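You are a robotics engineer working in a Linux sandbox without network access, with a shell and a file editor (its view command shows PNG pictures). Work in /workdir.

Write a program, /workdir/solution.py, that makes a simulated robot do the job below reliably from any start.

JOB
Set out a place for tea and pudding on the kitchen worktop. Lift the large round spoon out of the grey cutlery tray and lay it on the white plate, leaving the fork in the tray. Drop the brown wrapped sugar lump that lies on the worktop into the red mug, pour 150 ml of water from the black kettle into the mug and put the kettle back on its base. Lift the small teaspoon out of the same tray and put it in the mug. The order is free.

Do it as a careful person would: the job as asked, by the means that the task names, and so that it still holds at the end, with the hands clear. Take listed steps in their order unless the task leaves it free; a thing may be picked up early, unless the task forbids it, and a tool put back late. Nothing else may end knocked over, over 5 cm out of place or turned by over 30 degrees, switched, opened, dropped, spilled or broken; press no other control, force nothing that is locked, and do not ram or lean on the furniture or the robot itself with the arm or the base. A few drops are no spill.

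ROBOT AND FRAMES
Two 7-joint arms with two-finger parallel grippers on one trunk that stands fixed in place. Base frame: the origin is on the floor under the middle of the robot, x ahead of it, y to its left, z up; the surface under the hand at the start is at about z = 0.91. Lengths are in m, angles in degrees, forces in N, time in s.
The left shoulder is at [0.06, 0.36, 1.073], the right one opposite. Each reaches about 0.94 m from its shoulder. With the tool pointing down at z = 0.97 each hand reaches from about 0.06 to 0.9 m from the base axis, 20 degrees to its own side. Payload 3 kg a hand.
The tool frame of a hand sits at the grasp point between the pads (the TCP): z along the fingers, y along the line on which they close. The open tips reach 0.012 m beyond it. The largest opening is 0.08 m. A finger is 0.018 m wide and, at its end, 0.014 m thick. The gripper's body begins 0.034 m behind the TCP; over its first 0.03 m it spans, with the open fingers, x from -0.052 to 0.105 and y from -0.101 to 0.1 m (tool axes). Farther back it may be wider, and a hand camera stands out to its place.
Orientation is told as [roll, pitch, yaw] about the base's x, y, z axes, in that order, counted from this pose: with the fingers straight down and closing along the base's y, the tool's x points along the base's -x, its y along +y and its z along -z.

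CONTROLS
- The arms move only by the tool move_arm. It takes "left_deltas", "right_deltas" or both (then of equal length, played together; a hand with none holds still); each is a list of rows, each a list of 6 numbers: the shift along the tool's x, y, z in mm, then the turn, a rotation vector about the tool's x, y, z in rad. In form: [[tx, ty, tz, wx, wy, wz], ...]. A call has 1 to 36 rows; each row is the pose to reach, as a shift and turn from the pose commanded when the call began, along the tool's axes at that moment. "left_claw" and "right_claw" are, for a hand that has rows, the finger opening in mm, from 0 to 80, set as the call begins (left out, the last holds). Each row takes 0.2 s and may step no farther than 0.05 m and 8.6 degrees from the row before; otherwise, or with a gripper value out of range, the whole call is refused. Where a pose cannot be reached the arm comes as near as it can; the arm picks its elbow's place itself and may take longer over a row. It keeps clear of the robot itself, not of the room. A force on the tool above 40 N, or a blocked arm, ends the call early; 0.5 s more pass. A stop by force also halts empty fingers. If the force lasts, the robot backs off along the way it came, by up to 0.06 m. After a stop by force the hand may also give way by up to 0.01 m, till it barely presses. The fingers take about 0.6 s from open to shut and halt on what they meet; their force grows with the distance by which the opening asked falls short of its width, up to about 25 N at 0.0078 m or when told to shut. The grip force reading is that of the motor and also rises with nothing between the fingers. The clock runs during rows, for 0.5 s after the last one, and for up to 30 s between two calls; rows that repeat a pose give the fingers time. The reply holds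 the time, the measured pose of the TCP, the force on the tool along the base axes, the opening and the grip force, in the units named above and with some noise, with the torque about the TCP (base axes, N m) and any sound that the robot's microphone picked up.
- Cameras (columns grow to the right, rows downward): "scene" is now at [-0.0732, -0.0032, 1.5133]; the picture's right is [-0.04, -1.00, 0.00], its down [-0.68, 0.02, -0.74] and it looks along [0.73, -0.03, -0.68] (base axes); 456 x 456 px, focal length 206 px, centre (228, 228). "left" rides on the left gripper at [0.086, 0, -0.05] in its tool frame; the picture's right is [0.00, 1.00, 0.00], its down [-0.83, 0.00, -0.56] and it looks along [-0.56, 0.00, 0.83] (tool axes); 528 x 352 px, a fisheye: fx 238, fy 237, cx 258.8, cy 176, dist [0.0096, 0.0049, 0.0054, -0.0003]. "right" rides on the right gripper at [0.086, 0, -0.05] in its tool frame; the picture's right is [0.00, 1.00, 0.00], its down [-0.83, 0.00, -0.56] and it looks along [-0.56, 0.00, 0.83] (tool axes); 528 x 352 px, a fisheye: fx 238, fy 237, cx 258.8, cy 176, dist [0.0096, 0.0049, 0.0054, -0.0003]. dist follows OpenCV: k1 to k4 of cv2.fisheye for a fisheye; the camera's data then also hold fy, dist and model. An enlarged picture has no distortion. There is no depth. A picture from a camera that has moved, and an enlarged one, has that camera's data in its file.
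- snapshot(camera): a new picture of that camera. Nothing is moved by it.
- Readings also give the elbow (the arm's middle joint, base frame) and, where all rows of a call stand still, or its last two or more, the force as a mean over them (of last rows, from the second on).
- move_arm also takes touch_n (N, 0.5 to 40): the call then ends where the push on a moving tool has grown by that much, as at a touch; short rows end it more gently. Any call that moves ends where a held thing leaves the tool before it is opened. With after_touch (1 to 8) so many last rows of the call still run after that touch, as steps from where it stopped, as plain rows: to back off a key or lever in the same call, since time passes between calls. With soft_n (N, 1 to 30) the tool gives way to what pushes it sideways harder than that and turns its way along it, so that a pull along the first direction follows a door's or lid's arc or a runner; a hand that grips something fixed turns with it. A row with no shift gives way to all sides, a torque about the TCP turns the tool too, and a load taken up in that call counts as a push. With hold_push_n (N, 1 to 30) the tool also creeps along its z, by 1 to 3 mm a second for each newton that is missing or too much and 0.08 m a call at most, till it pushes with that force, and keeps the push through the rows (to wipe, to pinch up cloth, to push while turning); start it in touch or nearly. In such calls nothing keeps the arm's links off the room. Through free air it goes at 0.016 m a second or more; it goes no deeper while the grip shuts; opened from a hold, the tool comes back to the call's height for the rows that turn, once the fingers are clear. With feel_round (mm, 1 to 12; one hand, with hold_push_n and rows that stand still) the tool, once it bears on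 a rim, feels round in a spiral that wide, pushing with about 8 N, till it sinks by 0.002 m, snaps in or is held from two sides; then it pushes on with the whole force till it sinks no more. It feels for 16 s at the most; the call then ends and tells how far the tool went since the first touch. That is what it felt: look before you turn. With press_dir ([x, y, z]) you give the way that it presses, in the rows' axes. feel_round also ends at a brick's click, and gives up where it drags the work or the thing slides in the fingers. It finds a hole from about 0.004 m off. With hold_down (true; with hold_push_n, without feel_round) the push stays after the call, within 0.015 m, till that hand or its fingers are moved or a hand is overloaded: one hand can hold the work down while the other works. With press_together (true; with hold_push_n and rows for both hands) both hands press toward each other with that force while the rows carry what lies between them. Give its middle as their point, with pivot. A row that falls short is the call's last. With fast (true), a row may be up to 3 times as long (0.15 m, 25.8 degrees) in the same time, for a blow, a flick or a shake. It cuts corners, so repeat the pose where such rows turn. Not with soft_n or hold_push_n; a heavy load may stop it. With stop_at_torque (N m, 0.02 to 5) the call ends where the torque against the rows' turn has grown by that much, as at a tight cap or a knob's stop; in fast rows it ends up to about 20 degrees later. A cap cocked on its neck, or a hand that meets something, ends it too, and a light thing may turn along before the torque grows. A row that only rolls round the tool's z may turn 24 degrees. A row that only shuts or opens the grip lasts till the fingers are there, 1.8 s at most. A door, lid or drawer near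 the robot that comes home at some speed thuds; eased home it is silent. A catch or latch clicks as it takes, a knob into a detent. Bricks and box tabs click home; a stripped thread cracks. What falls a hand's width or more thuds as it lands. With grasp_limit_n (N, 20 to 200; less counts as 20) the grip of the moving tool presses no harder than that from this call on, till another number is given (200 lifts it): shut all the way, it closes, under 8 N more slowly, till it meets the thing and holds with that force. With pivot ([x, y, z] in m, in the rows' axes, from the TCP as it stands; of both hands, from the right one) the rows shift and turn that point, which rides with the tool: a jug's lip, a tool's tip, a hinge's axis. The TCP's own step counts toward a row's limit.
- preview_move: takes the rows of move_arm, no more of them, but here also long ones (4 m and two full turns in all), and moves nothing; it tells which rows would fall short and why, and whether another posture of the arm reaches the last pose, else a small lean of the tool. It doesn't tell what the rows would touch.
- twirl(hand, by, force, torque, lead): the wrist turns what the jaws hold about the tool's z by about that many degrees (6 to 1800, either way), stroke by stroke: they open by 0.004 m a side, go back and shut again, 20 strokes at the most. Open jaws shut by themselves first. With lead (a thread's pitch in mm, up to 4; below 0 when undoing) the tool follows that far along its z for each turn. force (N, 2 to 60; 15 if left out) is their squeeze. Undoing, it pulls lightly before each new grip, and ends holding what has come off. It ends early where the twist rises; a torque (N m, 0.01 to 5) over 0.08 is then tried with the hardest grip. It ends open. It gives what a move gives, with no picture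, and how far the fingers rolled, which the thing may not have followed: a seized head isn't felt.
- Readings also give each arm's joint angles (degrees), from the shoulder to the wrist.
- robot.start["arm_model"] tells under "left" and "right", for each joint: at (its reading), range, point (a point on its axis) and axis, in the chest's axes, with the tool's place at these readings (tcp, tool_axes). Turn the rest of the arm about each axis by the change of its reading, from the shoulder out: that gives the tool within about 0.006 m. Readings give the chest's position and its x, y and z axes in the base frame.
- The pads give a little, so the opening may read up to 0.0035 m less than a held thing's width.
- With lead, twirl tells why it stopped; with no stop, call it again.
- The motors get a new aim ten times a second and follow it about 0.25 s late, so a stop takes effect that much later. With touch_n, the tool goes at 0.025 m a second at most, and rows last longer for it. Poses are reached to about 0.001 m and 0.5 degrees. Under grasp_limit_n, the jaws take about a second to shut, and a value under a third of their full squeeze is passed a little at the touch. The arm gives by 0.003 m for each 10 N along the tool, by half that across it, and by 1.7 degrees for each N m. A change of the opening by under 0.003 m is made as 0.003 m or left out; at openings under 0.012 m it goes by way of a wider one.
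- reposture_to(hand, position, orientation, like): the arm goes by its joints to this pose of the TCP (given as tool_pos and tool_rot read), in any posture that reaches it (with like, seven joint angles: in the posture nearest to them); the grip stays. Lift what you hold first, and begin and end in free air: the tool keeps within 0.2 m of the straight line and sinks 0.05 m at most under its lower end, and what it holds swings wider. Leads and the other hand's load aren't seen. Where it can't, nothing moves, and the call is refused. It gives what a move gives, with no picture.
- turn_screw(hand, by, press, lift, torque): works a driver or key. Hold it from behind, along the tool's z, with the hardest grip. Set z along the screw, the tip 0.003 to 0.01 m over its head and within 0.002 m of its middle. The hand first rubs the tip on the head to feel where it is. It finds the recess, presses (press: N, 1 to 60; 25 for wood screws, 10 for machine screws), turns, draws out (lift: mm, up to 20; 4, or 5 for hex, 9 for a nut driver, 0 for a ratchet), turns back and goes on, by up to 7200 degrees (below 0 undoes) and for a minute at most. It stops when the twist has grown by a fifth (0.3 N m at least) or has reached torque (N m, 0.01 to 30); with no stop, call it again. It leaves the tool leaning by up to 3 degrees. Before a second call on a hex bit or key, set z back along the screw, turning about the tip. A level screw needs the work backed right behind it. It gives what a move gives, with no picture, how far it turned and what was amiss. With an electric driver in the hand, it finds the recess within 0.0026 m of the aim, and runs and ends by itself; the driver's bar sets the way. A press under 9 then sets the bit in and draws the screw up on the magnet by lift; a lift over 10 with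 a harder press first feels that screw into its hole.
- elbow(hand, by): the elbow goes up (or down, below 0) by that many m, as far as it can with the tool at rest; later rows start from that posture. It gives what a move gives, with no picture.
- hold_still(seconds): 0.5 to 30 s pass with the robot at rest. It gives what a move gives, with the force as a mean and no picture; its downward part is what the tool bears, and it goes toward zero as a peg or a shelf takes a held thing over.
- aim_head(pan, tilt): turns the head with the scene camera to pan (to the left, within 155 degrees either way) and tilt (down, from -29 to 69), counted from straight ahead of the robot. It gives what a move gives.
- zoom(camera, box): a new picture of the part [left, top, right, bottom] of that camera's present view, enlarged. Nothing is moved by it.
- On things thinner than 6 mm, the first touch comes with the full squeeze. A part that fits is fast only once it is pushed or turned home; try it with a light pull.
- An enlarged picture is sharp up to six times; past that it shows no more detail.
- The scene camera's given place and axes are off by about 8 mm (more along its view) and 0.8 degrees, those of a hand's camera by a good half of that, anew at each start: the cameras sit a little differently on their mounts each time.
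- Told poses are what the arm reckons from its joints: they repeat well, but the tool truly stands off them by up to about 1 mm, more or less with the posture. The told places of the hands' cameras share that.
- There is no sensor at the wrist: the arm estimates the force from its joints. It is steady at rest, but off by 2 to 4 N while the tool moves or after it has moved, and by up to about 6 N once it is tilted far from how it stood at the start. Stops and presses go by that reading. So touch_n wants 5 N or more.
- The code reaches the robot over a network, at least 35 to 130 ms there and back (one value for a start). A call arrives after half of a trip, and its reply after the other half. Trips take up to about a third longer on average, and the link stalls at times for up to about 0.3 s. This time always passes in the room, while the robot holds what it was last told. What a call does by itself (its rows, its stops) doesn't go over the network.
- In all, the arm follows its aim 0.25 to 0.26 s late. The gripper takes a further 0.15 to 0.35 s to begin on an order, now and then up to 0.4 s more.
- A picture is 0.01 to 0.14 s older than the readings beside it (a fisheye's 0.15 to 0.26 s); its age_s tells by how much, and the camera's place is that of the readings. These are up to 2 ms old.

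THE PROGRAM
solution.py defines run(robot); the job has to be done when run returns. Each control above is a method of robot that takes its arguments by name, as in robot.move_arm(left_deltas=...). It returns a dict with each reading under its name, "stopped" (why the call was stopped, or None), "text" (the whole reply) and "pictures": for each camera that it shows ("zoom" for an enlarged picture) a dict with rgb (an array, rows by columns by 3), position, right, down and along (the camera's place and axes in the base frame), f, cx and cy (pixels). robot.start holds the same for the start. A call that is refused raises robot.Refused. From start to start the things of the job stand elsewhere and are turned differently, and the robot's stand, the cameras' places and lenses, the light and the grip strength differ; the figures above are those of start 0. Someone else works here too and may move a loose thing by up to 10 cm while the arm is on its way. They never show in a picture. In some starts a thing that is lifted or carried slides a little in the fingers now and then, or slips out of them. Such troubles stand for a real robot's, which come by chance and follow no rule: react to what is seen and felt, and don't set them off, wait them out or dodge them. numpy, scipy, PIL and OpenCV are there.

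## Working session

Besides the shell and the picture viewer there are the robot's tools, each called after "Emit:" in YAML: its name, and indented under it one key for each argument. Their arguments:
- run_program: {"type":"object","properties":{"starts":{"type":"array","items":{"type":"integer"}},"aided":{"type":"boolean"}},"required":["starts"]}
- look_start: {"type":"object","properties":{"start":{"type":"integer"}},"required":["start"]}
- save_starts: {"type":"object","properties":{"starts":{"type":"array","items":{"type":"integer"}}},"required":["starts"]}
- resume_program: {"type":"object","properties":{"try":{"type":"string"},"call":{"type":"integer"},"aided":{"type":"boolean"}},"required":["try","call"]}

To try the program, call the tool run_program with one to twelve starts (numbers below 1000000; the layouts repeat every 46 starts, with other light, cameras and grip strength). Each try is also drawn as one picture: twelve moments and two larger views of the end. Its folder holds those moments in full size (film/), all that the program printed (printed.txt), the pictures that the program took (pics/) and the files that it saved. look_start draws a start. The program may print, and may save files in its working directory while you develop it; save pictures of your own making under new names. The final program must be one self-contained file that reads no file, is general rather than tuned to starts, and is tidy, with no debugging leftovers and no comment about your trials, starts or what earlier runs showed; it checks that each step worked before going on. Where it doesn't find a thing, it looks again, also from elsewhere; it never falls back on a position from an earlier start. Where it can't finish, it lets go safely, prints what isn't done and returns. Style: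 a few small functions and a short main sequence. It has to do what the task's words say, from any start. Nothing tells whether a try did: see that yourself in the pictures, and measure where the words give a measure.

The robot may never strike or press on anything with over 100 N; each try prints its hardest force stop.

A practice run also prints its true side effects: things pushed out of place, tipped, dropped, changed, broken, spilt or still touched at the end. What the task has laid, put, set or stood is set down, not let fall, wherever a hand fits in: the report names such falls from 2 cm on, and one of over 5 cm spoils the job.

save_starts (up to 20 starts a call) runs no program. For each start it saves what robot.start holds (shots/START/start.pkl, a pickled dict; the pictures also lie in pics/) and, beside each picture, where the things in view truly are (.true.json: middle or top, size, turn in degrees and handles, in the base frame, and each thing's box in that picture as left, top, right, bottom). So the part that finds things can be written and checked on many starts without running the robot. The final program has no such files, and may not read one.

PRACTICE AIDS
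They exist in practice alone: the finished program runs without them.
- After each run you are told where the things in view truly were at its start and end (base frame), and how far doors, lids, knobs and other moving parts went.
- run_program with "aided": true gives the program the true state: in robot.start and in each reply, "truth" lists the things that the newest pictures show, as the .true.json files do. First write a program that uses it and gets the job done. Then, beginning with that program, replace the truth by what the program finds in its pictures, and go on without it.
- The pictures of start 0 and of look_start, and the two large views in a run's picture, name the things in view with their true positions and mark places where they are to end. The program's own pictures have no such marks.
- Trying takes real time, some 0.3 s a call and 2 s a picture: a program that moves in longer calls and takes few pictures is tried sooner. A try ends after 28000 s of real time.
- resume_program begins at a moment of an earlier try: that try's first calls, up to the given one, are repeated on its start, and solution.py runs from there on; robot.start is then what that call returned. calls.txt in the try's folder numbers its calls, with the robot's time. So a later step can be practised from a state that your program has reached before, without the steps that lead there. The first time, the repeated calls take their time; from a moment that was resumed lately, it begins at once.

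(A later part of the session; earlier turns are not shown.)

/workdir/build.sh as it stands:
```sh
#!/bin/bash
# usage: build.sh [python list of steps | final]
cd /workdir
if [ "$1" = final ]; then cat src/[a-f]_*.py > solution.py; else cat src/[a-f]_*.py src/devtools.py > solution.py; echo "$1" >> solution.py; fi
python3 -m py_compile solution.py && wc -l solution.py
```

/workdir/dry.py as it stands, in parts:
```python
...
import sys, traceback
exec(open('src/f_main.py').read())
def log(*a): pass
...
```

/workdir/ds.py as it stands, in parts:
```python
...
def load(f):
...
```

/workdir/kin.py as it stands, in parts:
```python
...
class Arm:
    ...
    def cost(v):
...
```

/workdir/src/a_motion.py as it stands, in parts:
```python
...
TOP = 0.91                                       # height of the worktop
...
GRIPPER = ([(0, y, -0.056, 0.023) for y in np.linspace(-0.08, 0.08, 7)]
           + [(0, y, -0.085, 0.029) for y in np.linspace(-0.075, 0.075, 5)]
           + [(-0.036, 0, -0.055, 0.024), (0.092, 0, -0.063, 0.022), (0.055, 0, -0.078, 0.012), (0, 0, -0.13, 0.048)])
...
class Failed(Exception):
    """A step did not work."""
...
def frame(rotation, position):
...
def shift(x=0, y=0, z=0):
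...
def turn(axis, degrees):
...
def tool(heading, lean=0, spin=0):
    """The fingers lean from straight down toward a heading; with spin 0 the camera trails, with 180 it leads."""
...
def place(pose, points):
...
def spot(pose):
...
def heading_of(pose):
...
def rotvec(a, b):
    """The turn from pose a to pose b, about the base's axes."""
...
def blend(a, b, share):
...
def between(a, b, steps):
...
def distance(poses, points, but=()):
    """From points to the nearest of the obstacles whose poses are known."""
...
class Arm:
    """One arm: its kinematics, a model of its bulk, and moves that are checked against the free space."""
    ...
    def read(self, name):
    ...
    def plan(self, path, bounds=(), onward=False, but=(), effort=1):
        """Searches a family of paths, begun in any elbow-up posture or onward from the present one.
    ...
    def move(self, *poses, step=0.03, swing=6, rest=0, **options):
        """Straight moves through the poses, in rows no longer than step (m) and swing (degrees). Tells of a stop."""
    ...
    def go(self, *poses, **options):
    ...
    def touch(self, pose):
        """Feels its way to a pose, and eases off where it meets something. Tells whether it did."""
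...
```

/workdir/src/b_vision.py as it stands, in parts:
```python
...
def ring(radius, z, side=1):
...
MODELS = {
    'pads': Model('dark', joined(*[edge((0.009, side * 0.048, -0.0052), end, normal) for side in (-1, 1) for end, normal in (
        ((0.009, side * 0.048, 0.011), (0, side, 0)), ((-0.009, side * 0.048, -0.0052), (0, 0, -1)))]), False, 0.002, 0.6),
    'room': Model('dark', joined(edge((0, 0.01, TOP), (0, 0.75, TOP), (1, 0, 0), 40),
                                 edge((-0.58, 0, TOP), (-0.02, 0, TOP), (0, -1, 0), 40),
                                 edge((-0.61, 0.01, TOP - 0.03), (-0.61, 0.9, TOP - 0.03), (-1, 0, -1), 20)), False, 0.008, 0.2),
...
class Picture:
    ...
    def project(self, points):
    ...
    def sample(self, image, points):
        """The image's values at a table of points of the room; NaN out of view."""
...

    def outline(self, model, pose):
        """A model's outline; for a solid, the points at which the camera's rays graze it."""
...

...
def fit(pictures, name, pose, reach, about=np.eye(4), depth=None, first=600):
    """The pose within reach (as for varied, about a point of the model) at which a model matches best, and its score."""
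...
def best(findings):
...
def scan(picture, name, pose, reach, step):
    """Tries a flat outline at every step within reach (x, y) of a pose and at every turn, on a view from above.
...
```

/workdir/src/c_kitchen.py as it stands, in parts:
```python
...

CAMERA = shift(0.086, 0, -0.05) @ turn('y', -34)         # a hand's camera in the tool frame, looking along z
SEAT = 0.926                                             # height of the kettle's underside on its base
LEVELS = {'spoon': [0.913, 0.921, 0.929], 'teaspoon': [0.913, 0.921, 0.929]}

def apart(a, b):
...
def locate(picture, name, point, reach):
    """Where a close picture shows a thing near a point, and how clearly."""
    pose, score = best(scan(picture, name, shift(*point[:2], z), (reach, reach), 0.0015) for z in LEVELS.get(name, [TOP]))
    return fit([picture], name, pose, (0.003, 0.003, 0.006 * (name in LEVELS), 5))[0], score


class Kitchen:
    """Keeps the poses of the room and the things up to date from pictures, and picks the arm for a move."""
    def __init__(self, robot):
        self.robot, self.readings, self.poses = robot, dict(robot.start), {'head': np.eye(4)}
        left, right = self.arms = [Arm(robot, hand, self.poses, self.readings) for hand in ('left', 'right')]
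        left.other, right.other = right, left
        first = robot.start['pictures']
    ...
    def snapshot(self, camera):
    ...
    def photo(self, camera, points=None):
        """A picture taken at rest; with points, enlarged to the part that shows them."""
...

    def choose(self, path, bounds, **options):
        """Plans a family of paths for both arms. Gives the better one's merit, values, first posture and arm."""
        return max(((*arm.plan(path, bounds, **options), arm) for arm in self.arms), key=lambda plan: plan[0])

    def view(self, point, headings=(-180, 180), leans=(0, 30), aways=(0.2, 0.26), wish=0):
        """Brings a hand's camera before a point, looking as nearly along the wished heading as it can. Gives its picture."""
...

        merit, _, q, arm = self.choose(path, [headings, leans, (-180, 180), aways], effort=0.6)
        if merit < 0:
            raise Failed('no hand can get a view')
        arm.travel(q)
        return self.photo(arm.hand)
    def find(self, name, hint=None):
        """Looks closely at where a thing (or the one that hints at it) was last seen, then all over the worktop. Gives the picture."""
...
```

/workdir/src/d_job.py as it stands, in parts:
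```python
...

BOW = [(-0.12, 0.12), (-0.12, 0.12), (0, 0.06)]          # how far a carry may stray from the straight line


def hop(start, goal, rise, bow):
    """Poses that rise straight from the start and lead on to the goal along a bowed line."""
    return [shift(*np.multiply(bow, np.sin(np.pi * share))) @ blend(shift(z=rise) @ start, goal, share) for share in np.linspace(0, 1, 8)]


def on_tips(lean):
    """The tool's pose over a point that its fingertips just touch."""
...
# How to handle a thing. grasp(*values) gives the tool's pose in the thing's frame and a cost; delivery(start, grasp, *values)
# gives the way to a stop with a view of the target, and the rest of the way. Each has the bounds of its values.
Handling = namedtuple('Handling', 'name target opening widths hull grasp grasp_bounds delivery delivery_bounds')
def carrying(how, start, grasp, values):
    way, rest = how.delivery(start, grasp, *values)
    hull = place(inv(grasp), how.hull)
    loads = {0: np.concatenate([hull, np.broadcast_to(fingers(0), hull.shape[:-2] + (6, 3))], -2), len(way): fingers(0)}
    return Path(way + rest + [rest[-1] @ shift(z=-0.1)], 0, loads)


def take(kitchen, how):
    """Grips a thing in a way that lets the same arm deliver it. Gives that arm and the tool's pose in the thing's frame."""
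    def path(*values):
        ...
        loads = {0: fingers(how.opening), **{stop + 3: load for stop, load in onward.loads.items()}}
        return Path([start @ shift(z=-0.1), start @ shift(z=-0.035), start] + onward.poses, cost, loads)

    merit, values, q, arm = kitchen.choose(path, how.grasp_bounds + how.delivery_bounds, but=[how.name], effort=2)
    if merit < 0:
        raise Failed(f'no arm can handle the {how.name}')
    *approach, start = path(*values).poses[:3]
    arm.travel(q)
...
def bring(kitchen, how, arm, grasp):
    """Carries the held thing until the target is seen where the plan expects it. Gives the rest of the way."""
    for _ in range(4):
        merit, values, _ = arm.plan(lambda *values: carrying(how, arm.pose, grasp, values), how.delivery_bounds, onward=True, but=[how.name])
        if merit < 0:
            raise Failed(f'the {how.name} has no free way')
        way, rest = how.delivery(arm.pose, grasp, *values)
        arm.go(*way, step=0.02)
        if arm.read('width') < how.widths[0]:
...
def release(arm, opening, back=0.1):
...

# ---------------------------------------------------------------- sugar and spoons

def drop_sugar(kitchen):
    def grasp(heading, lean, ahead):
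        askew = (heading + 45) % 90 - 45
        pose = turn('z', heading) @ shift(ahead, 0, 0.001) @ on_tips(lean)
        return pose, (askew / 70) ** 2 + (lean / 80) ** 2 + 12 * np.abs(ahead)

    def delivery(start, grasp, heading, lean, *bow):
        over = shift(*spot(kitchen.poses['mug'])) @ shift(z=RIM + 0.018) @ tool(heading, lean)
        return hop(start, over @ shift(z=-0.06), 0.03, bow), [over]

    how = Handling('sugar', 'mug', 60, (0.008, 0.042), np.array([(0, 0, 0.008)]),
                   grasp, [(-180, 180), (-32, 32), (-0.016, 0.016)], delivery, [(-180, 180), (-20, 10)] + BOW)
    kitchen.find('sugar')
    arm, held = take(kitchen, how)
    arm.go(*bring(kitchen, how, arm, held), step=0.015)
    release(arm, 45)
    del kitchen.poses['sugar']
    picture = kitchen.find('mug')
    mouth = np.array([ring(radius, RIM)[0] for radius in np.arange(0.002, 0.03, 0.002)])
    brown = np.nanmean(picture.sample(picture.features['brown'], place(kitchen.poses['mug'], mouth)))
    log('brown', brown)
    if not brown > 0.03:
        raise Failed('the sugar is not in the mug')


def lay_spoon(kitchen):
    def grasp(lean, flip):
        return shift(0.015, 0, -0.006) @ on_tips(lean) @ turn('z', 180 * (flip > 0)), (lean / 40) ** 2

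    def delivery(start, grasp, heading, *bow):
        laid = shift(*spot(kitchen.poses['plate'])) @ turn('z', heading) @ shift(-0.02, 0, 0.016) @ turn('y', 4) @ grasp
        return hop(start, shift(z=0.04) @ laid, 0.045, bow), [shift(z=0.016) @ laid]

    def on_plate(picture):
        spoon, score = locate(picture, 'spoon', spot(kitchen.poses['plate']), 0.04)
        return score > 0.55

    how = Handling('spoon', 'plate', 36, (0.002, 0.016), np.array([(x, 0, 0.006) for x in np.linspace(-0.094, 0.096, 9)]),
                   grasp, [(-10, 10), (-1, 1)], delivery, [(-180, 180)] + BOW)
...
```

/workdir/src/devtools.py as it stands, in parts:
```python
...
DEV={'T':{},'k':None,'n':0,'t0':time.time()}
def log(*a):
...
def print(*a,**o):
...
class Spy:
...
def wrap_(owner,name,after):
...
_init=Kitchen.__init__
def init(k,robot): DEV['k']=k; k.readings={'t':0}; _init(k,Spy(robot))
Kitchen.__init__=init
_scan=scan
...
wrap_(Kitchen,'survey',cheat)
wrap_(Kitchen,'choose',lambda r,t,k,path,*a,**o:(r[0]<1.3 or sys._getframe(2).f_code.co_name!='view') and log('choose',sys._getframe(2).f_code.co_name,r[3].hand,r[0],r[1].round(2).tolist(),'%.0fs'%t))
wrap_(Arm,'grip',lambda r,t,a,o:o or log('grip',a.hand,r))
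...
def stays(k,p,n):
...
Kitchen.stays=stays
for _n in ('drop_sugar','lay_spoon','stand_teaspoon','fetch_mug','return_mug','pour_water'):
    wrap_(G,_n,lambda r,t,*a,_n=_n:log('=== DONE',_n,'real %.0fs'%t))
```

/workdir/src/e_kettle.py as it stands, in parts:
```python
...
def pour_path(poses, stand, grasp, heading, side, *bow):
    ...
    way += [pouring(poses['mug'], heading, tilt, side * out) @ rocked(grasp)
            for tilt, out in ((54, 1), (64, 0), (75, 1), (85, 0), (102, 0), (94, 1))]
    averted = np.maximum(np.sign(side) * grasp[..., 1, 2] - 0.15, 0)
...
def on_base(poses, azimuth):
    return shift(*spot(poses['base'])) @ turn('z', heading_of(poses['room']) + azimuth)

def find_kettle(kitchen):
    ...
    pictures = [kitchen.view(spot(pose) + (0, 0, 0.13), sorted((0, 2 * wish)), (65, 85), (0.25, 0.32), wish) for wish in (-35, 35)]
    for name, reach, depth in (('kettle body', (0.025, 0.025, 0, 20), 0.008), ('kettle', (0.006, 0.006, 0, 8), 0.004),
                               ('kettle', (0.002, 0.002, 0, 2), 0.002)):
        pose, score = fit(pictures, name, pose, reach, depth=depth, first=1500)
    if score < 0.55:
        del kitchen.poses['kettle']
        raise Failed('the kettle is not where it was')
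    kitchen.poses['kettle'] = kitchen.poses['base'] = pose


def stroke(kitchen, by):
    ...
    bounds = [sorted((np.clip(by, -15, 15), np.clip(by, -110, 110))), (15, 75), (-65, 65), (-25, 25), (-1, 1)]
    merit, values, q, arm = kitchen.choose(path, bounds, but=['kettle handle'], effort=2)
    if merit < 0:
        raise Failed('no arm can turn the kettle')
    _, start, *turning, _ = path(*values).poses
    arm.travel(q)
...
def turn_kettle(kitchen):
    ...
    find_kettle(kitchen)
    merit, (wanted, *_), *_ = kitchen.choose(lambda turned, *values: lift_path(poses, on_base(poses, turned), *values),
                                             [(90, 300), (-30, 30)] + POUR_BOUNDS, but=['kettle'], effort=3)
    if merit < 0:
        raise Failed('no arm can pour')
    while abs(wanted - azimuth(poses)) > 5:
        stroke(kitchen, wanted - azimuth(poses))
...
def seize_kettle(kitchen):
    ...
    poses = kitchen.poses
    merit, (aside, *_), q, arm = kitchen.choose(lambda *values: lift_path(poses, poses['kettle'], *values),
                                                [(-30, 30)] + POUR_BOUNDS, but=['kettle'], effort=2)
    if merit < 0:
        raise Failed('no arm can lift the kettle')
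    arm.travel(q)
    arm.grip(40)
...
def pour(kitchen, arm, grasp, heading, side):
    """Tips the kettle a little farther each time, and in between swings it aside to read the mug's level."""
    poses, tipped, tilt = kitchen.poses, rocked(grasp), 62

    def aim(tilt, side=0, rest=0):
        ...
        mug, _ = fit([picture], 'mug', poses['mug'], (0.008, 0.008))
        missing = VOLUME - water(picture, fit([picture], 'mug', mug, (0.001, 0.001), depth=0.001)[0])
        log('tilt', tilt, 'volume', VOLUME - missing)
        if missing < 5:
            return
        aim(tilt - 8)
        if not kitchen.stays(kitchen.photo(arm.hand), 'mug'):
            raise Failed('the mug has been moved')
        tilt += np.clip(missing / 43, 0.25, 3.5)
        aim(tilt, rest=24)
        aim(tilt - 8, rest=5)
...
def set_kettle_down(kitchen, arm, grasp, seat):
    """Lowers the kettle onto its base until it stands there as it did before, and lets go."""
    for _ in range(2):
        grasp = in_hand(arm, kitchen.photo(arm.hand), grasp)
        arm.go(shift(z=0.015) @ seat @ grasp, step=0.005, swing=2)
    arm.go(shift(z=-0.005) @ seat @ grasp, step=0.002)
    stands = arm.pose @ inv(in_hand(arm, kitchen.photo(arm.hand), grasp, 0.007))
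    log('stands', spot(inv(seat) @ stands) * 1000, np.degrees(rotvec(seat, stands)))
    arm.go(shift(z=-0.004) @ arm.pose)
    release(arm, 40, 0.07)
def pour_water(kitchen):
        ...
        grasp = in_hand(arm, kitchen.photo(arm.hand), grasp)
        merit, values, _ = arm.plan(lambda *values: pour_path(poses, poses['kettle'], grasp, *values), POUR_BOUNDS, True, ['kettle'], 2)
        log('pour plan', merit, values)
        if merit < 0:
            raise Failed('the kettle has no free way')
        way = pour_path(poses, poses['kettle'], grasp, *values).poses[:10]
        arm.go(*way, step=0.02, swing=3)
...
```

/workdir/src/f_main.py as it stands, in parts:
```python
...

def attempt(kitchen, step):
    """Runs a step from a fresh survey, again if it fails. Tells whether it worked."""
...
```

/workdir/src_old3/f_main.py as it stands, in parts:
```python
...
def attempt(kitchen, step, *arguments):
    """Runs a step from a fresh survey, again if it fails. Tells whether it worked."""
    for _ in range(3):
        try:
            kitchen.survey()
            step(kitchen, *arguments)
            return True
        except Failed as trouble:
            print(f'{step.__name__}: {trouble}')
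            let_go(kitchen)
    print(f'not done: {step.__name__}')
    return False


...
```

```bash
cd /workdir; python3 - <<'E'
import re
def edit(f,*pairs):
    s=open(f).read()
    for a,b in pairs:
        assert s.count(a)==1,(f,a,s.count(a))
        s=s.replace(a,b)
    open(f,'w').write(s)
edit('src/b_vision.py',
("    def outline(self, model, pose):",'''    def hide(self, feature, points):
        cv2.fillPoly(self.features[feature], [np.int32(self.project(points))], (np.nan,) * 3)

    def outline(self, model, pose):'''))
edit('src/c_kitchen.py',
("""CAMERA = shift(0.086, 0, -0.05) @ turn('y', -34)         # a hand's camera in the tool frame, looking along z""",
 """CAMERA = shift(0.086, 0, -0.05) @ turn('y', -26)         # a hand's camera in the tool frame; z is the middle of its free view"""),
("LEVELS = {'spoon': [0.913, 0.921, 0.929], 'teaspoon': [0.913, 0.921, 0.929]}","LEVELS = dict.fromkeys(('spoon', 'teaspoon'), (0.913, 0.921, 0.93, 0.94))"),
("""    return fit([picture], name, pose, (0.003, 0.003, 0.006""","""    if name == 'spoon' and MODELS[name].least < score < scan(picture, 'fork', pose, (0.01, 0.01), 0.0015)[1]:
        picture.hide('colour', place(pose @ shift(0.06), ring(0.035, 0)[0]))
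        return locate(picture, name, point, reach)
    return fit([picture], name, pose, (0.003, 0.003, 0.006"""),
('''    def choose(self, path, bounds, **options):
        """Plans a family of paths for both arms. Gives the better one's merit, values, first posture and arm."""
        return max(((*arm.plan(path, bounds, **options), arm) for arm in self.arms), key=lambda plan: plan[0])
''','''    def choose(self, task, path, bounds, but=(), effort=2, busy=None):
        """Plans a family of paths for both arms, or onward for the busy one, and tries harder while the best is poor.
        Gives its values, its first posture and its arm."""
        plans = []
        for more in (1, 2, 4):
            plans += [(arm, *arm.plan(path, bounds, arm is busy, but, effort * more)) for arm in ([busy] if busy else self.arms)]
            arm, merit, values, q = best(plans)
            if merit > 1.2:
                break
        if merit < 0:
            raise Failed(f'no arm can {task}')
        return values, q, arm
'''),
("""        merit, _, q, arm = self.choose(path, [headings, leans, (-180, 180), aways], effort=0.6)
        if merit < 0:
            raise Failed('no hand can get a view')
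""","""        _, q, arm = self.choose('get a view', path, [headings, leans, (-180, 180), aways], effort=0.6)
"""),
("""        self.robot, self.readings, self.poses = robot, dict(robot.start), {'head': np.eye(4)}
""","""        self.robot, self.readings, self.poses = robot, dict(robot.start), {'head': np.eye(4)}
        self.volume = 0                          # of the water in the mug (ml)
"""))
edit('src/d_job.py',
("BOW = [(-0.12, 0.12), (-0.12, 0.12), (0, 0.06)]          # how far a carry may stray from the straight line",
 "BOW = [(-0.12, 0.12), (-0.12, 0.12)]                     # how far a carry may stray from the straight line"),
('''def hop(start, goal, rise, bow):
    """Poses that rise straight from the start and lead on to the goal along a bowed line."""
    return [shift(*np.multiply(bow, np.sin(np.pi * share))) @ blend(shift(z=rise) @ start, goal, share) for share in np.linspace(0, 1, 8)]
''','''def hop(start, goal, bow):
    """Poses that lead from the start to the goal along a bowed line."""
    return [shift(*np.multiply(bow, np.sin(np.pi * share))) @ blend(start, goal, share) for share in np.linspace(0, 1, 8)]
'''),
("# gives the way to a stop with a view of the target, and the rest of the way. Each has the bounds of its values.",
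 "# gives the way to a stop with a view of the target, the rest of the way and a cost. Each has the bounds of its values."),
("""    way, rest = how.delivery(start, grasp, *values)
    hull = place(inv(grasp), how.hull)
""","""    way, rest, cost = how.delivery(start, grasp, *values)
    detour = sum(np.linalg.norm(spot(b) - spot(a), axis=-1) for a, b in zip(way, way[1:])) - apart(way[0], way[-1])
    hull = place(inv(grasp), how.hull)
"""),
("shift(z=-0.1)], 0, loads)","shift(z=-0.1)], cost + detour / 2, loads)"),
("onward.poses, cost, loads)","onward.poses, cost + onward.cost, loads)"),
("""    merit, values, q, arm = kitchen.choose(path, how.grasp_bounds + how.delivery_bounds, but=[how.name], effort=2)
    if merit < 0:
        raise Failed(f'no arm can handle the {how.name}')
""","""    values, q, arm = kitchen.choose(f'handle the {how.name}', path, how.grasp_bounds + how.delivery_bounds, passable(kitchen, how))
"""),
('''def take(kitchen, how):''','''def passable(kitchen, how):
    """What is no obstacle to the handling of a thing: itself, and the plate if it lies there."""
    poses = kitchen.poses
    return [how.name] + ['plate'] * int('plate' in poses and apart(poses['plate'], poses[how.name]) < 0.085)


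def take(kitchen, how):'''),
("""        merit, values, _ = arm.plan(lambda *values: carrying(how, arm.pose, grasp, values), how.delivery_bounds, onward=True, but=[how.name])
        if merit < 0:
            raise Failed(f'the {how.name} has no free way')
        way, rest = how.delivery(arm.pose, grasp, *values)
""","""        values, *_ = kitchen.choose(f'carry the {how.name} on', lambda *values: carrying(how, arm.pose, grasp, values),
                                    how.delivery_bounds, passable(kitchen, how), 1, arm)
        way, rest, _ = how.delivery(arm.pose, grasp, *values)
"""))
s=open('src/d_job.py').read()
s=s[:s.index("# ---------------------------------------------------------------- sugar and spoons")]+'''# ---------------------------------------------------------------- sugar and spoons

def drop_sugar(kitchen):
    def grasp(heading, lean, ahead):
        askew = (heading + 45) % 90 - 45
        pose = turn('z', heading) @ shift(ahead, 0, 0.001) @ on_tips(lean)
        return pose, (askew / 70) ** 2 + (lean / 80) ** 2 + 12 * np.abs(ahead)

    def delivery(start, grasp, heading, lean, *bow):
        over = shift(*spot(kitchen.poses['mug'])) @ shift(z=RIM + 0.018) @ tool(heading, lean)
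        return hop(shift(z=0.035) @ start, over @ shift(z=-0.06), bow), [over], 0

    how = Handling('sugar', 'mug', 60, (0.008, 0.042), np.array([(0, 0, 0.008)]),
                   grasp, [(-180, 180), (-32, 32), (-0.016, 0.016)], delivery, [(-180, 180), (-20, 10), *BOW, (0, 0.06)])
    kitchen.find('sugar')
    arm, held = take(kitchen, how)
    arm.go(*bring(kitchen, how, arm, held), step=0.015)
    release(arm, 45)
    del kitchen.poses['sugar']


def sugar_in_mug(kitchen):
    picture = kitchen.find('mug')
    mouth = np.array([ring(radius, RIM)[0] for radius in np.arange(0.002, 0.03, 0.002)])
    brown = np.nanmean(picture.sample(picture.features['brown'], place(kitchen.poses['mug'], mouth)))
    log('brown', brown)
    return brown > 0.03


def lay_spoon(kitchen):
    """Carries the spoon low and lengthwise, so that it spans the gap between the tray and the plate."""
    plate = kitchen.poses

    def grasp(along, aside, lean, flip):
        pose = shift(along, aside, -0.006) @ on_tips(lean) @ turn('z', 180 * (flip > 0))
        return pose, (lean / 40) ** 2 + 8 * np.abs(along - 0.015) + 15 * np.abs(aside)

    def delivery(start, grasp, heading, *bow):
        laid = shift(*spot(kitchen.poses['plate'])) @ turn('z', heading) @ shift(-0.02, 0, 0.016) @ turn('y', 4) @ grasp
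        lifted, course = shift(z=0.041) @ start, spot(laid) - spot(start)
        turning = between(lifted, frame(laid[..., :3, :3], spot(lifted)), 4)
        askew = np.sin(np.radians(heading) - np.arctan2(course[..., 1], course[..., 0]))
        return [lifted, *turning[:-1], *hop(turning[-1], shift(z=0.033) @ laid, bow)], [shift(z=0.016) @ laid], 0.2 * askew ** 2

    how = Handling('spoon', 'plate', 36, (0.002, 0.016), np.array([(x, 0, 0.006) for x in np.linspace(-0.094, 0.096, 9)]),
                   grasp, [(-0.06, 0.022), (-0.01, 0.01), (-10, 10), (-1, 1)], delivery, [(-180, 180), *BOW])
    kitchen.find('spoon', 'tray')
    arm, held = take(kitchen, how)
    arm.go(*bring(kitchen, how, arm, held), step=0.01)
    arm.touch(shift(z=-0.02) @ arm.pose)
    release(arm, 36)


def spoon_on_plate(kitchen):
    picture = kitchen.find('plate')
    spoon, score = locate(picture, 'spoon', spot(kitchen.poses['plate']), 0.04)
    log('on plate', score, apart(spoon, kitchen.poses['plate']))
    return score > 0.55 and apart(spoon, kitchen.poses['plate']) < 0.037


def stand_teaspoon(kitchen):
    """Stands the teaspoon in the mug, with its handle away from where the fingers pinch the rim."""
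    poses = kitchen.poses

    def grasp(along, aside, lean):
        return shift(along, aside, -0.006) @ on_tips(lean) @ turn('z', 180), 8 * np.abs(along + 0.042) + 15 * np.abs(aside) - lean / 200

    def delivery(start, grasp, heading, pitch, *bow):
        mug = shift(*spot(poses['mug'])) @ turn('z', heading)

        def tip_at(ahead, height, pitch):
            return mug @ shift(ahead, 0, height) @ turn('y', pitch) @ shift(-0.067) @ grasp

        rest = [tip_at(0.03, RIM + 0.03, 45), tip_at(0.005, RIM + 0.02, pitch), tip_at(0.01, 0.06, pitch), tip_at(0.015, 0.022, pitch)]
        crowding = np.maximum(0.05 - apart(mug @ shift(-0.037), poses.get('pinch', np.eye(4))), 0)
        return hop(shift(z=0.045) @ start, tip_at(0.075, RIM + 0.05, 15), bow), rest, 8 * crowding

    how = Handling('teaspoon', 'mug', 28, (0.002, 0.016), np.array([(x, 0, 0.006) for x in np.linspace(-0.063, 0.067, 7)]),
                   grasp, [(-0.054, -0.03), (-0.007, 0.007), (0, 25)], delivery, [(-180, 180), (70, 85), *BOW, (0, 0.06)])
    kitchen.find('teaspoon', 'tray')
    arm, held = take(kitchen, how)
    arm.go(*bring(kitchen, how, arm, held), step=0.012, swing=4)
    arm.touch(shift(z=-0.012) @ arm.pose)
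    release(arm, 28)


def teaspoon_in_mug(kitchen):
    """Looks at the mug from above, and tells whether the teaspoon's handle hides a part of the red rim."""
    picture, mug = kitchen.find('mug'), kitchen.poses['mug']
    rim = place(mug @ turn('z', np.arange(0, 360, 2)), [(radius, 0, RIM) for radius in (0.036, 0.0375, 0.039)])
    red = ndimage.uniform_filter1d(picture.sample(picture.features['red'], rim).max(1), 4, mode='wrap')
    log('rim', red.min(), np.median(red), red.argmin() * 2)
    if red.min() < 0.2 * np.median(red):
        kitchen.poses['handle'] = mug @ turn('z', 2 * red.argmin())
        return True


# ---------------------------------------------------------------- the mug

def move_mug(kitchen):
    """Pinches the mug by its rim and carries it, just clear of the worktop and unturned, to its goal."""
    poses = kitchen.poses

    def grasp(azimuth, lean, flip):
        pose = turn('z', azimuth) @ shift(0.037, 0, RIM - 0.008) @ tool(90 * np.sign(flip), lean)
        hand = np.array(GRIPPER + [(0, y, -0.015, 0.015) for y in (-0.025, 0.025)])
        gaps = distance(riding, place(poses['mug'] @ pose, hand[:, :3])) - hand[:, 3]
        return pose, (lean / 80) ** 2 + 60 * np.maximum(0.012 - gaps.min(-1), 0)

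    def delivery(start, grasp, *bow):
        down = frame(poses['mug'][:3, :3], spot(poses['goal'])) @ grasp
        return hop(shift(z=0.006) @ start, shift(z=0.006) @ down, bow), [down], 0

    hull = np.concatenate([ring(0.03, 0.012)[0][::5], [(0.072, 0, 0.03)]])
    how = Handling('mug', None, 30, (0.001, 0.012), hull, grasp, [(45, 315), (-40, 40), (-1, 1)], delivery, BOW)
    riding = {'handle': poses.pop('handle', None)}
    arm, held = take(kitchen, how)
    poses.setdefault('home', poses['mug'])
    arm.touch(shift(z=-0.002) @ bring(kitchen, how, arm, held)[0])
    poses['mug'], poses['pinch'] = arm.pose @ inv(held), arm.pose
    release(arm, 30)


def mug_at_goal(kitchen):
    teaspoon_in_mug(kitchen)
    return apart(kitchen.poses['mug'], kitchen.poses.get('goal', np.eye(4))) < 0.02


def fetch_mug(kitchen):
    """Brings the mug to a free place near the front of the worktop, between the two arms."""
    poses = kitchen.poses
    kitchen.find('mug')
    x, y = np.mgrid[-0.55:-0.38:0.005, 0.1:0.4:0.005].reshape(2, -1)
    places = frame(poses['mug'][:3, :3], spot(poses['room'] @ shift(x, y, TOP)))
    free = distance(poses, place(places, [(0, 0, 0.01), (0.04, 0, 0.01)]), ['room worktop', 'mug', 'handle']).min(1)
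    poses['goal'] = places[np.argmax(5 * np.minimum(free, 0.07) - np.hypot(x + 0.5, y - 0.3))]
    if apart(poses['mug'], poses['goal']) > 0.02:
        move_mug(kitchen)


def return_mug(kitchen):
    poses = kitchen.poses
    teaspoon_in_mug(kitchen)
    poses['goal'] = poses.get('home', poses['mug'])
    if apart(poses['mug'], poses['goal']) > 0.02:
        move_mug(kitchen)
'''
s=s.replace("    plate = kitchen.poses\n\n","")
open('src/d_job.py','w').write(s)
edit('src/e_kettle.py',
("((54, 1), (64, 0), (75, 1), (85, 0), (102, 0), (94, 1))","((56, 0.01), (67, 1), (78, 0), (80, 1), (90, 0), (102, 0), (94, 1))"),
("    return shift(*spot(poses['base'])) @ turn('z', heading_of(poses['room']) + azimuth)","    return shift(*spot(poses['kettle'])) @ turn('z', heading_of(poses['room']) + azimuth)"),
("""    for name, reach, depth in (('kettle body', (0.025, 0.025, 0, 20), 0.008), ('kettle', (0.006, 0.006, 0, 8), 0.004),
                               ('kettle', (0.002, 0.002, 0, 2), 0.002)):
        pose, score = fit(pictures, name, pose, reach, depth=depth, first=1500)
    if score < 0.55:
        del kitchen.poses['kettle']
        raise Failed('the kettle is not where it was')
    kitchen.poses['kettle'] = kitchen.poses['base'] = pose
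""","""    pose, _ = fit(pictures, 'kettle body', pose, (0.025, 0.025), depth=0.008)
    pose, _ = best(fit(pictures, 'kettle', pose @ turn('z', angle), (0.008, 0.008, 0, 3)) for angle in range(-20, 21, 5))
    kitchen.poses['kettle'], score = fit(pictures, 'kettle', pose, (0.002, 0.002, 0, 2))
    if score < 0.55:
        del kitchen.poses['kettle']
        raise Failed('the kettle is not where it was')
    kitchen.poses.setdefault('base', pose)
"""),
("""    merit, values, q, arm = kitchen.choose(path, bounds, but=['kettle handle'], effort=2)
    if merit < 0:
        raise Failed('no arm can turn the kettle')
""","""    values, q, arm = kitchen.choose('turn the kettle', path, bounds, ['kettle handle'])
"""),
("""    merit, (wanted, *_), *_ = kitchen.choose(lambda turned, *values: lift_path(poses, on_base(poses, turned), *values),
                                             [(90, 300), (-30, 30)] + POUR_BOUNDS, but=['kettle'], effort=3)
    if merit < 0:
        raise Failed('no arm can pour')
""","""    (wanted, *_), *_ = kitchen.choose('pour', lambda turned, *values: lift_path(poses, on_base(poses, turned), *values),
                                      [(90, 300), (-30, 30)] + POUR_BOUNDS, ['kettle'], 3)
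"""),
("""    merit, (aside, *_), q, arm = kitchen.choose(lambda *values: lift_path(poses, poses['kettle'], *values),
                                                [(-30, 30)] + POUR_BOUNDS, but=['kettle'], effort=2)
    if merit < 0:
        raise Failed('no arm can lift the kettle')
""","""    (aside, *_), q, arm = kitchen.choose('lift the kettle', lambda *values: lift_path(poses, poses['kettle'], *values),
                                         [(-30, 30)] + POUR_BOUNDS, ['kettle'])
"""),
("rocked(grasp), 62\n","rocked(grasp), 75\n"),
("""        missing = VOLUME - water(picture, fit([picture], 'mug', mug, (0.001, 0.001), depth=0.001)[0])
        log('tilt', tilt, 'volume', VOLUME - missing)
        if missing < 5:
            return
        aim(tilt - 8)
        if not kitchen.stays(kitchen.photo(arm.hand), 'mug'):
            raise Failed('the mug has been moved')
        tilt += np.clip(missing / 43, 0.25, 3.5)
""","""        kitchen.volume = water(picture, fit([picture], 'mug', mug, (0.001, 0.001), depth=0.001)[0])
        log('tilt', tilt, 'volume', kitchen.volume)
        if kitchen.volume > VOLUME - 6:
            return
        aim(tilt - 8)
        tilt += np.clip((VOLUME - 5 - kitchen.volume) / 42, 0.1, 3.5)
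"""),
('''    for _ in range(2):
        grasp = in_hand(arm, kitchen.photo(arm.hand), grasp)
        arm.go(shift(z=0.015) @ seat @ grasp, step=0.005, swing=2)
    arm.go(shift(z=-0.005) @ seat @ grasp, step=0.002)
    stands = arm.pose @ inv(in_hand(arm, kitchen.photo(arm.hand), grasp, 0.007))
    log('stands', spot(inv(seat) @ stands) * 1000, np.degrees(rotvec(seat, stands)))
''','''    for _ in range(3):
        for _ in range(2):
            grasp = in_hand(arm, kitchen.photo(arm.hand), grasp)
            arm.go(shift(z=0.015) @ seat @ grasp, step=0.005, swing=2)
        arm.go(shift(z=-0.005) @ seat @ grasp, step=0.002)
        stands = arm.pose @ inv(in_hand(arm, kitchen.photo(arm.hand), grasp, 0.007))
        log('stands', spot(inv(seat) @ stands) * 1000, np.degrees(rotvec(seat, stands)))
        if np.linalg.norm(spot(stands) - spot(seat)) < 0.009:
            break
        arm.go(shift(z=0.02) @ arm.pose, step=0.004)
'''),
("""        merit, values, _ = arm.plan(lambda *values: pour_path(poses, poses['kettle'], grasp, *values), POUR_BOUNDS, True, ['kettle'], 2)
        log('pour plan', merit, values)
        if merit < 0:
            raise Failed('the kettle has no free way')
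""","""        values, *_ = kitchen.choose('carry the kettle on', lambda *values: pour_path(poses, poses['kettle'], grasp, *values),
                                    POUR_BOUNDS, ['kettle'], busy=arm)
"""))
open('src/e_kettle.py','a').write('''

def water_poured(kitchen):
    """Tells whether the level last read was right, and the kettle stands on its base."""
    if kitchen.volume > VOLUME - 10:
        find_kettle(kitchen)
        return apart(kitchen.poses['kettle'], kitchen.poses['base']) < 0.02
''')
s=open('src/f_main.py').read()
s=s[:s.index("def attempt")]+'''def safely(kitchen, *actions):
    """Gives what the last of the actions gives. Where one fails, it says why and lets go."""
    try:
        return [action(kitchen) for action in actions][-1]
    except Failed as trouble:
        print(trouble)
        let_go(kitchen)


def attempt(kitchen, step, check):
    """Takes a step from a fresh survey until it is seen to have worked. Tells whether it has."""
    for _ in range(4):
        safely(kitchen, Kitchen.survey, step)
        if safely(kitchen, check):
            return True


STEPS = [(fetch_mug, mug_at_goal), (pour_water, water_poured), (drop_sugar, sugar_in_mug),
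         (stand_teaspoon, teaspoon_in_mug), (return_mug, mug_at_goal), (lay_spoon, spoon_on_plate)]


def run(robot):
    kitchen = Kitchen(robot)
    for step, check in STEPS:
        if not attempt(kitchen, step, check):
            print('not done:', step.__name__.replace('_', ' '))
    safely(kitchen, Kitchen.survey)
'''
open('src/f_main.py','w').write(s)
edit('src/devtools.py',
("wrap_(Kitchen,'choose',lambda r,t,k,path,*a,**o:(r[0]<1.3 or sys._getframe(2).f_code.co_name!='view') and log('choose',sys._getframe(2).f_code.co_name,r[3].hand,r[0],r[1].round(2).tolist(),'%.0fs'%t))",
"""wrap_(Arm,'plan',lambda r,t,*a,**o:DEV.setdefault('merits',[]).append(round(float(r[0]),2)))
def _ch(r,t,k,task,*a,**o):
    m=DEV.pop('merits')
    if max(m)<1.2 or 'view' not in task: log('choose',task,r[2].hand,m,r[0].round(2).tolist(),'%.0fs'%t)
wrap_(Kitchen,'choose',_ch)"""),
("""for _n in ('drop_sugar','lay_spoon','stand_teaspoon','fetch_mug','return_mug','pour_water'):
    wrap_(G,_n,lambda r,t,*a,_n=_n:log('=== DONE',_n,'real %.0fs'%t))
""","""wrap_(G,'attempt',lambda r,t,k,s,c:log('=== DONE' if r else '=== FAILED',s.__name__,'real %.0fs'%t))
"""),
("""def init(k,robot): DEV['k']=k; k.readings={'t':0}; _init(k,Spy(robot))
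""","""RESUME=None
def init(k,robot):
    DEV['k']=k; k.readings={'t':0}
    if not RESUME: return _init(k,Spy(robot))
    import glob
    k.robot,k.readings,k.poses,k.volume,k.corrections=Spy(robot),dict(robot.start),{},0,{}
    for f in sorted(glob.glob('/workdir/runs/%s/d*.pkl'%RESUME[0])):
        d=pickle.load(open(f,'rb')); k.corrections[d['camera']]=d['raw'][1]
        if int(f.split('/d')[-1].split('_')[0])<=RESUME[1]: P=d['poses']
    k.poses.update(P)
    l,r=k.arms=[Arm(k.robot,h,k.poses,k.readings) for h in ('left','right')]; l.other,r.other=r,l
"""))
E
cat > src/x3.py <<'E'
RESUME=('027_start3',269)
def dump_mug(k):
    P=k.poses
    for lean,away in ((25,.2),(40,.2)):
        pic=k.view(spot(P['mug'])+(0,0,.07),leans=(lean,lean+5),aways=(away,away+.03)); k.sees(pic,'mug')
        arm=[a for a in k.arms if not a.parked][0]
        pic=k.photo(arm.hand,place(P['mug'],ring(.05,RIM)[0])); m,_=fit([pic],'mug',P['mug'],(.008,.008)); log('VOL',water(pic,fit([pic],'mug',m,(.001,.001),depth=.001)[0]))
    def grasp(az,flip): return turn('z',az)@shift(.037,0,RIM-.008)@tool(90*np.sign(flip),0),0
    def delivery(start,g,h):
        up=shift(z=.13)@start; c=shift(*np.moveaxis(spot(up),-1,0))
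        return [up]+[c@turn('z',h)@turn('y',a)@turn('z',-h)@inv(c)@up for a in range(15,121,15)],[c@turn('z',h)@turn('y',120)@turn('z',-h)@inv(c)@up],0
    how=Handling('mug',None,30,(.001,.012),np.array([(0,0,.05)]),grasp,[(45,315),(-1,1)],delivery,[(-180,180)])
    arm,held=take(k,how); bring(k,how,arm,held); k.robot.hold_still(seconds=8)
STEPS=[(dump_mug,lambda k:True)]
def run(robot):
    k=Kitchen(robot); dump_mug(k)
E
./build.sh "$(cat src/x3.py)"; sed -n 266,270p runs/027_start3/calls.txt
```

```text
1318 solution.py
266 567.5 s reposture_to
267 568.6 s hold_still
268 568.8 s snapshot
269 568.8 s zoom
270 573.9 s reposture_to
```

Emit:
resume_program:
  try: "027_start3"
  call: 267
  aided: true

```text
start 3: the program crashed; ended at 611 s after 28 calls; force stops 0; side effects: mug was pushed out of place; picture: runs/029_start3/film.png
truly, at the start (base frame, m): spoon middle [0.6, 0.325, 0.917], turned 0.0 degrees; side plate middle [0.632, 0.149, 0.921], turned 86.0 degrees; wrapped sugar lump middle [0.604, -0.182, 0.916], turned -59.0 degrees; mug middle [0.697, -0.254, 0.956], turned -117.0 degrees; kettle middle [0.866, 0.036, 1.03], turned -78.0 degrees; teaspoon middle [0.6, 0.415, 0.917], turned 0.0 degrees; spoon tray middle [0.6, 0.38, 0.925], turned 90.0 degrees; kettle lid middle [0.861, 0.061, 1.136], turned to -0.0 degrees (shut 0.0, open 82.0); fork middle [0.6, 0.465, 0.917], turned 0.0 degrees; kettle switch middle [0.78, -0.007, 0.948], turned to 0.0 degrees (shut 0.0, open 14.0)
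truly, at the end (base frame, m): spoon middle [0.6, 0.325, 0.917], turned 0.0 degrees; side plate middle [0.632, 0.149, 0.921], turned 86.0 degrees; wrapped sugar lump middle [0.604, -0.182, 0.916], turned -59.0 degrees; mug middle [0.49, -0.005, 0.956], turned -113.0 degrees; kettle middle [0.83, 0.07, 1.03], turned 171.0 degrees; teaspoon middle [0.6, 0.415, 0.917], turned 0.0 degrees; cutlery drawer middle [0.648, -0.04, 0.797], slid to 0.0 (shut 0.0, open 0.42); kettle lid middle [0.855, 0.066, 1.136], turned to -0.0 degrees (shut 0.0, open 82.0); kettle switch middle [0.82, 0.166, 0.948], turned to 0.0 degrees (shut 0.0, open 14.0); kettle base middle [0.86, 0.065, 0.921], turned -78.0 degrees; portion drawer middle [0.643, -0.04, 0.673], slid to 0.0 (shut 0.0, open 0.42); spoon tray middle [0.6, 0.38, 0.925], turned 90.0 degrees
truly, parts that move: kettle lid turns from 0 (shut) to 82 (open) degrees: -0 at the start, -0 to -0 on the way, -0 at the end; kettle switch turns from 0 (shut) to 14 (open) degrees: 0 at the start, 0 to 0 on the way, 0 at the end; drinks cupboard door turns from 0 (shut) to 105 (open) degrees: 0 at the start, 0 to 0 on the way, 0 at the end; cutlery drawer slides from 0 (shut) to 420 (open) mm: 0 at the start, 0 to 0 on the way, 0 at the end; portion drawer slides from 0 (shut) to 420 (open) mm: 0 at the start, 0 to 0 on the way, 0 at the end; plate cupboard door turns from 0 (shut) to 95 (open) degrees: 0 at the start, 0 to 0 on the way, 0 at the end
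Traceback (most recent call last):
  File "solution.py", line 1318, in run
    k=Kitchen(robot); dump_mug(k)
                      ~~~~~~~~^^^
  File "solution.py", line 1315, in dump_mug
    arm,held=take(k,how); bring(k,how,arm,held); k.robot.hold_still(seconds=8)
                          ~~~~~^^^^^^^^^^^^^^^^
  File "solution.py", line 753, in bring
    arm.go(*way, step=0.02)
    ~~~~~~^^^^^^^^^^^^^^^^^
  File "solution.py", line 286, in go
    raise Failed(stopped)
<run_path>.Failed: stopped in row 5 (right hand): the held thing left the tool; the commanded pose is now the measured one
```

```bash
cd /workdir; cat runs/029_start3/log.txt; cat runs/029_start3/calls.txt | tail -8; tail -3 runs/029_start3/printed.txt
```

```text
[8 581 1058] sees mug True [0.61] err [2.  1.6 0. ] rot [ 0.   0.  -0.7]
[11 583 1060] water 47.5 0.098 [ 7 21 21]
[11 583 1060] VOL 159.775
[14 586 1064] sees mug True [0.52] err [2.3 1.1 0. ] rot [ 0.   0.  -1.9]
[17 588 1066] water 48.0 0.094 [0 2 8]
[17 588 1066] VOL 161.7
[17 588 1070] choose handle the mug right [1.56, 1.57] [289.59, -0.39, 126.91] 4s
[22 597 1077] stays mug True 0.62 0.62
[25 601 1081] stays mug True 0.54 0.54
[26 607 1085] touch False short by [0.3 0.1 0.1] z 0.994
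[27 609 1086] grip right 0.0055
[27 609 1087] choose carry the mug on right [1.58] [126.88] 1s
[28 609 1094] MOVED mug [0.537, -0.025, 0.956] [0.49, -0.005, 0.956] -113.0 -113.0 tool at 0.116
[28 609 1094] STOP move_arm stopped in row 5 (right hand): the held thing left the tool; the commanded pose is now the measured one
[28 609 1094] DEVIATES move_arm right from [ -9.9  13.   50.  119.5 -13.   52.2 -38.9] want [  33.8   34.5   31.3  108.8 -109.2  139.5  -12.2] got [-11.8   6.1  51.6 113.8  -5.4  62.2 -44. ] gap 0.127
288 597.2 s hold_still
289 597.3 s snapshot
290 599.9 s move_arm
291 600.9 s hold_still
292 601.0 s snapshot
293 607.3 s move_arm
294 609.0 s move_arm
295 611.0 s move_arm
  File "solution.py", line 286, in go
    raise Failed(stopped)
<run_path>.Failed: stopped in row 5 (right hand): the held thing left the tool; the commanded pose is now the measured one
```

```bash
cd /workdir; ls runs/029_start3/film runs/029_start3/pics | tail -40; python3 mont.py mine/w1.png $(ls runs/029_start3/pics/*right.png | tail -4) $(ls runs/029_start3/film/* | tail -2) -c 3 -s 520
```

```text
runs/029_start3/film:
00_0s.png
01_37s.png
02_67s.png
03_87s.png
04_112s.png
05_158s.png
06_201s.png
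07_265s.png
08_340s.png
09_405s.png
10_502s.png
11_611s.png

runs/029_start3/pics:
316_right.json
316_right.png
318_right.json
318_right.png
319_zoom.json
319_zoom.png
322_right.json
322_right.png
324_right.json
324_right.png
325_zoom.json
325_zoom.png
331_right.json
331_right.png
334_right.json
334_right.png
```

View /workdir/mine/w1.png

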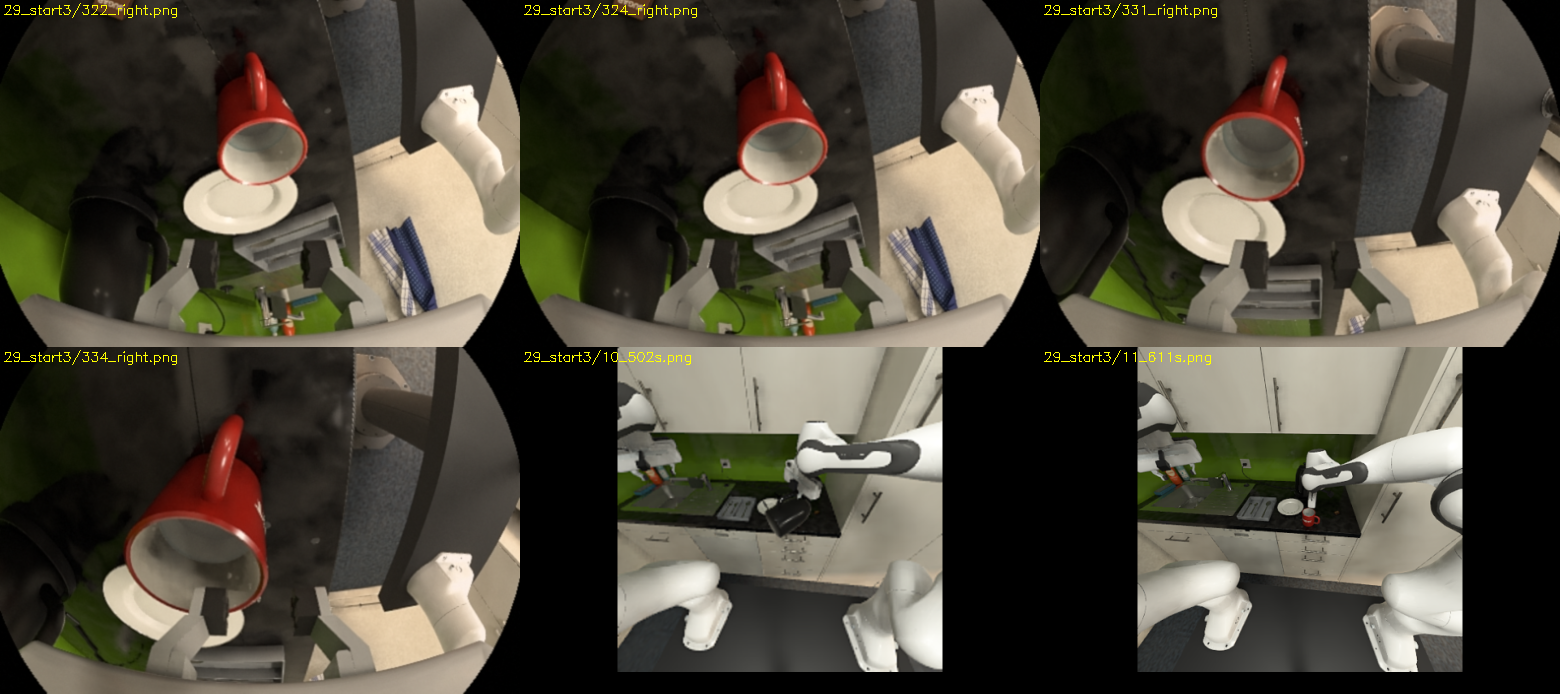

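```bash
cd /workdir; python3 - <<'E'
s=open('src/x3.py').read()
s=s.replace(s[s.index("    for lean,away"):s.index("    def grasp")],"")
s=s.replace("arm,held=take(k,how); bring(k,how,arm,held); k.robot.hold_still(seconds=8)","""arm,held=take(k,how)
    for i in range(8):
        st=arm.move(shift(z=.006)@arm.pose,step=.003); k.robot.snapshot(camera=arm.hand); t=DEV['T']['mug']; log('lift',i,st,{a:t[a] for a in t if a in ('centre','tilt','foot_top_z','yaw')},arm.read('tool_pos')*1000,arm.read('width')*1000,arm.read('gripper_force'),arm.read('contact_force'))
    up=arm.pose; way,_,_=delivery(shift(z=-.06)@up,0,k.choose('x',lambda h:carrying(how,shift(z=-.06)@up,held,[h]),[(-180,180)],['mug'],busy=arm)[0][0])
    log(arm.move(*way,step=.004,swing=2)); k.robot.hold_still(seconds=8)""")
open('src/x3.py','w').write(s)
E
./build.sh "$(cat src/x3.py)"
```

```text
1318 solution.py
```

Emit:
resume_program:
  try: "027_start3"
  call: 267
  aided: true

```text
start 3: the program ran to its end; ended at 629 s after 31 calls; force stops 0; side effects: mug tipped; spilled 153 ml or g; mug was pushed out of place; mug is still touched; something was spilt; picture: runs/030_start3/film.png
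truly, at the start (base frame, m): spoon middle [0.6, 0.325, 0.917], turned 0.0 degrees; side plate middle [0.632, 0.149, 0.921], turned 86.0 degrees; wrapped sugar lump middle [0.604, -0.182, 0.916], turned -59.0 degrees; mug middle [0.697, -0.254, 0.956], turned -117.0 degrees; kettle middle [0.866, 0.036, 1.03], turned -78.0 degrees; teaspoon middle [0.6, 0.415, 0.917], turned 0.0 degrees; spoon tray middle [0.6, 0.38, 0.925], turned 90.0 degrees; kettle lid middle [0.861, 0.061, 1.136], turned to -0.0 degrees (shut 0.0, open 82.0); fork middle [0.6, 0.465, 0.917], turned 0.0 degrees; kettle switch middle [0.78, -0.007, 0.948], turned to 0.0 degrees (shut 0.0, open 14.0)
truly, at the end (base frame, m): spoon middle [0.6, 0.325, 0.917], turned 0.0 degrees; side plate middle [0.632, 0.149, 0.921], turned 86.0 degrees; mug middle [0.621, 0.018, 1.096], turned -34.0 degrees; kettle middle [0.83, 0.07, 1.03], turned 171.0 degrees; kettle lid middle [0.855, 0.066, 1.136], turned to -0.0 degrees (shut 0.0, open 82.0); cutlery drawer middle [0.648, -0.04, 0.797], slid to 0.0 (shut 0.0, open 0.42); kettle switch middle [0.82, 0.166, 0.948], turned to 0.0 degrees (shut 0.0, open 14.0); kettle base middle [0.86, 0.065, 0.921], turned -78.0 degrees; spoon tray middle [0.6, 0.38, 0.925], turned 90.0 degrees
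truly, parts that move: kettle lid turns from 0 (shut) to 82 (open) degrees: -0 at the start, -0 to -0 on the way, -0 at the end; kettle switch turns from 0 (shut) to 14 (open) degrees: 0 at the start, 0 to 0 on the way, 0 at the end; cutlery drawer slides from 0 (shut) to 420 (open) mm: 0 at the start, 0 to 0 on the way, 0 at the end; portion drawer slides from 0 (shut) to 420 (open) mm: 0 at the start, 0 to 0 on the way, 0 at the end
```

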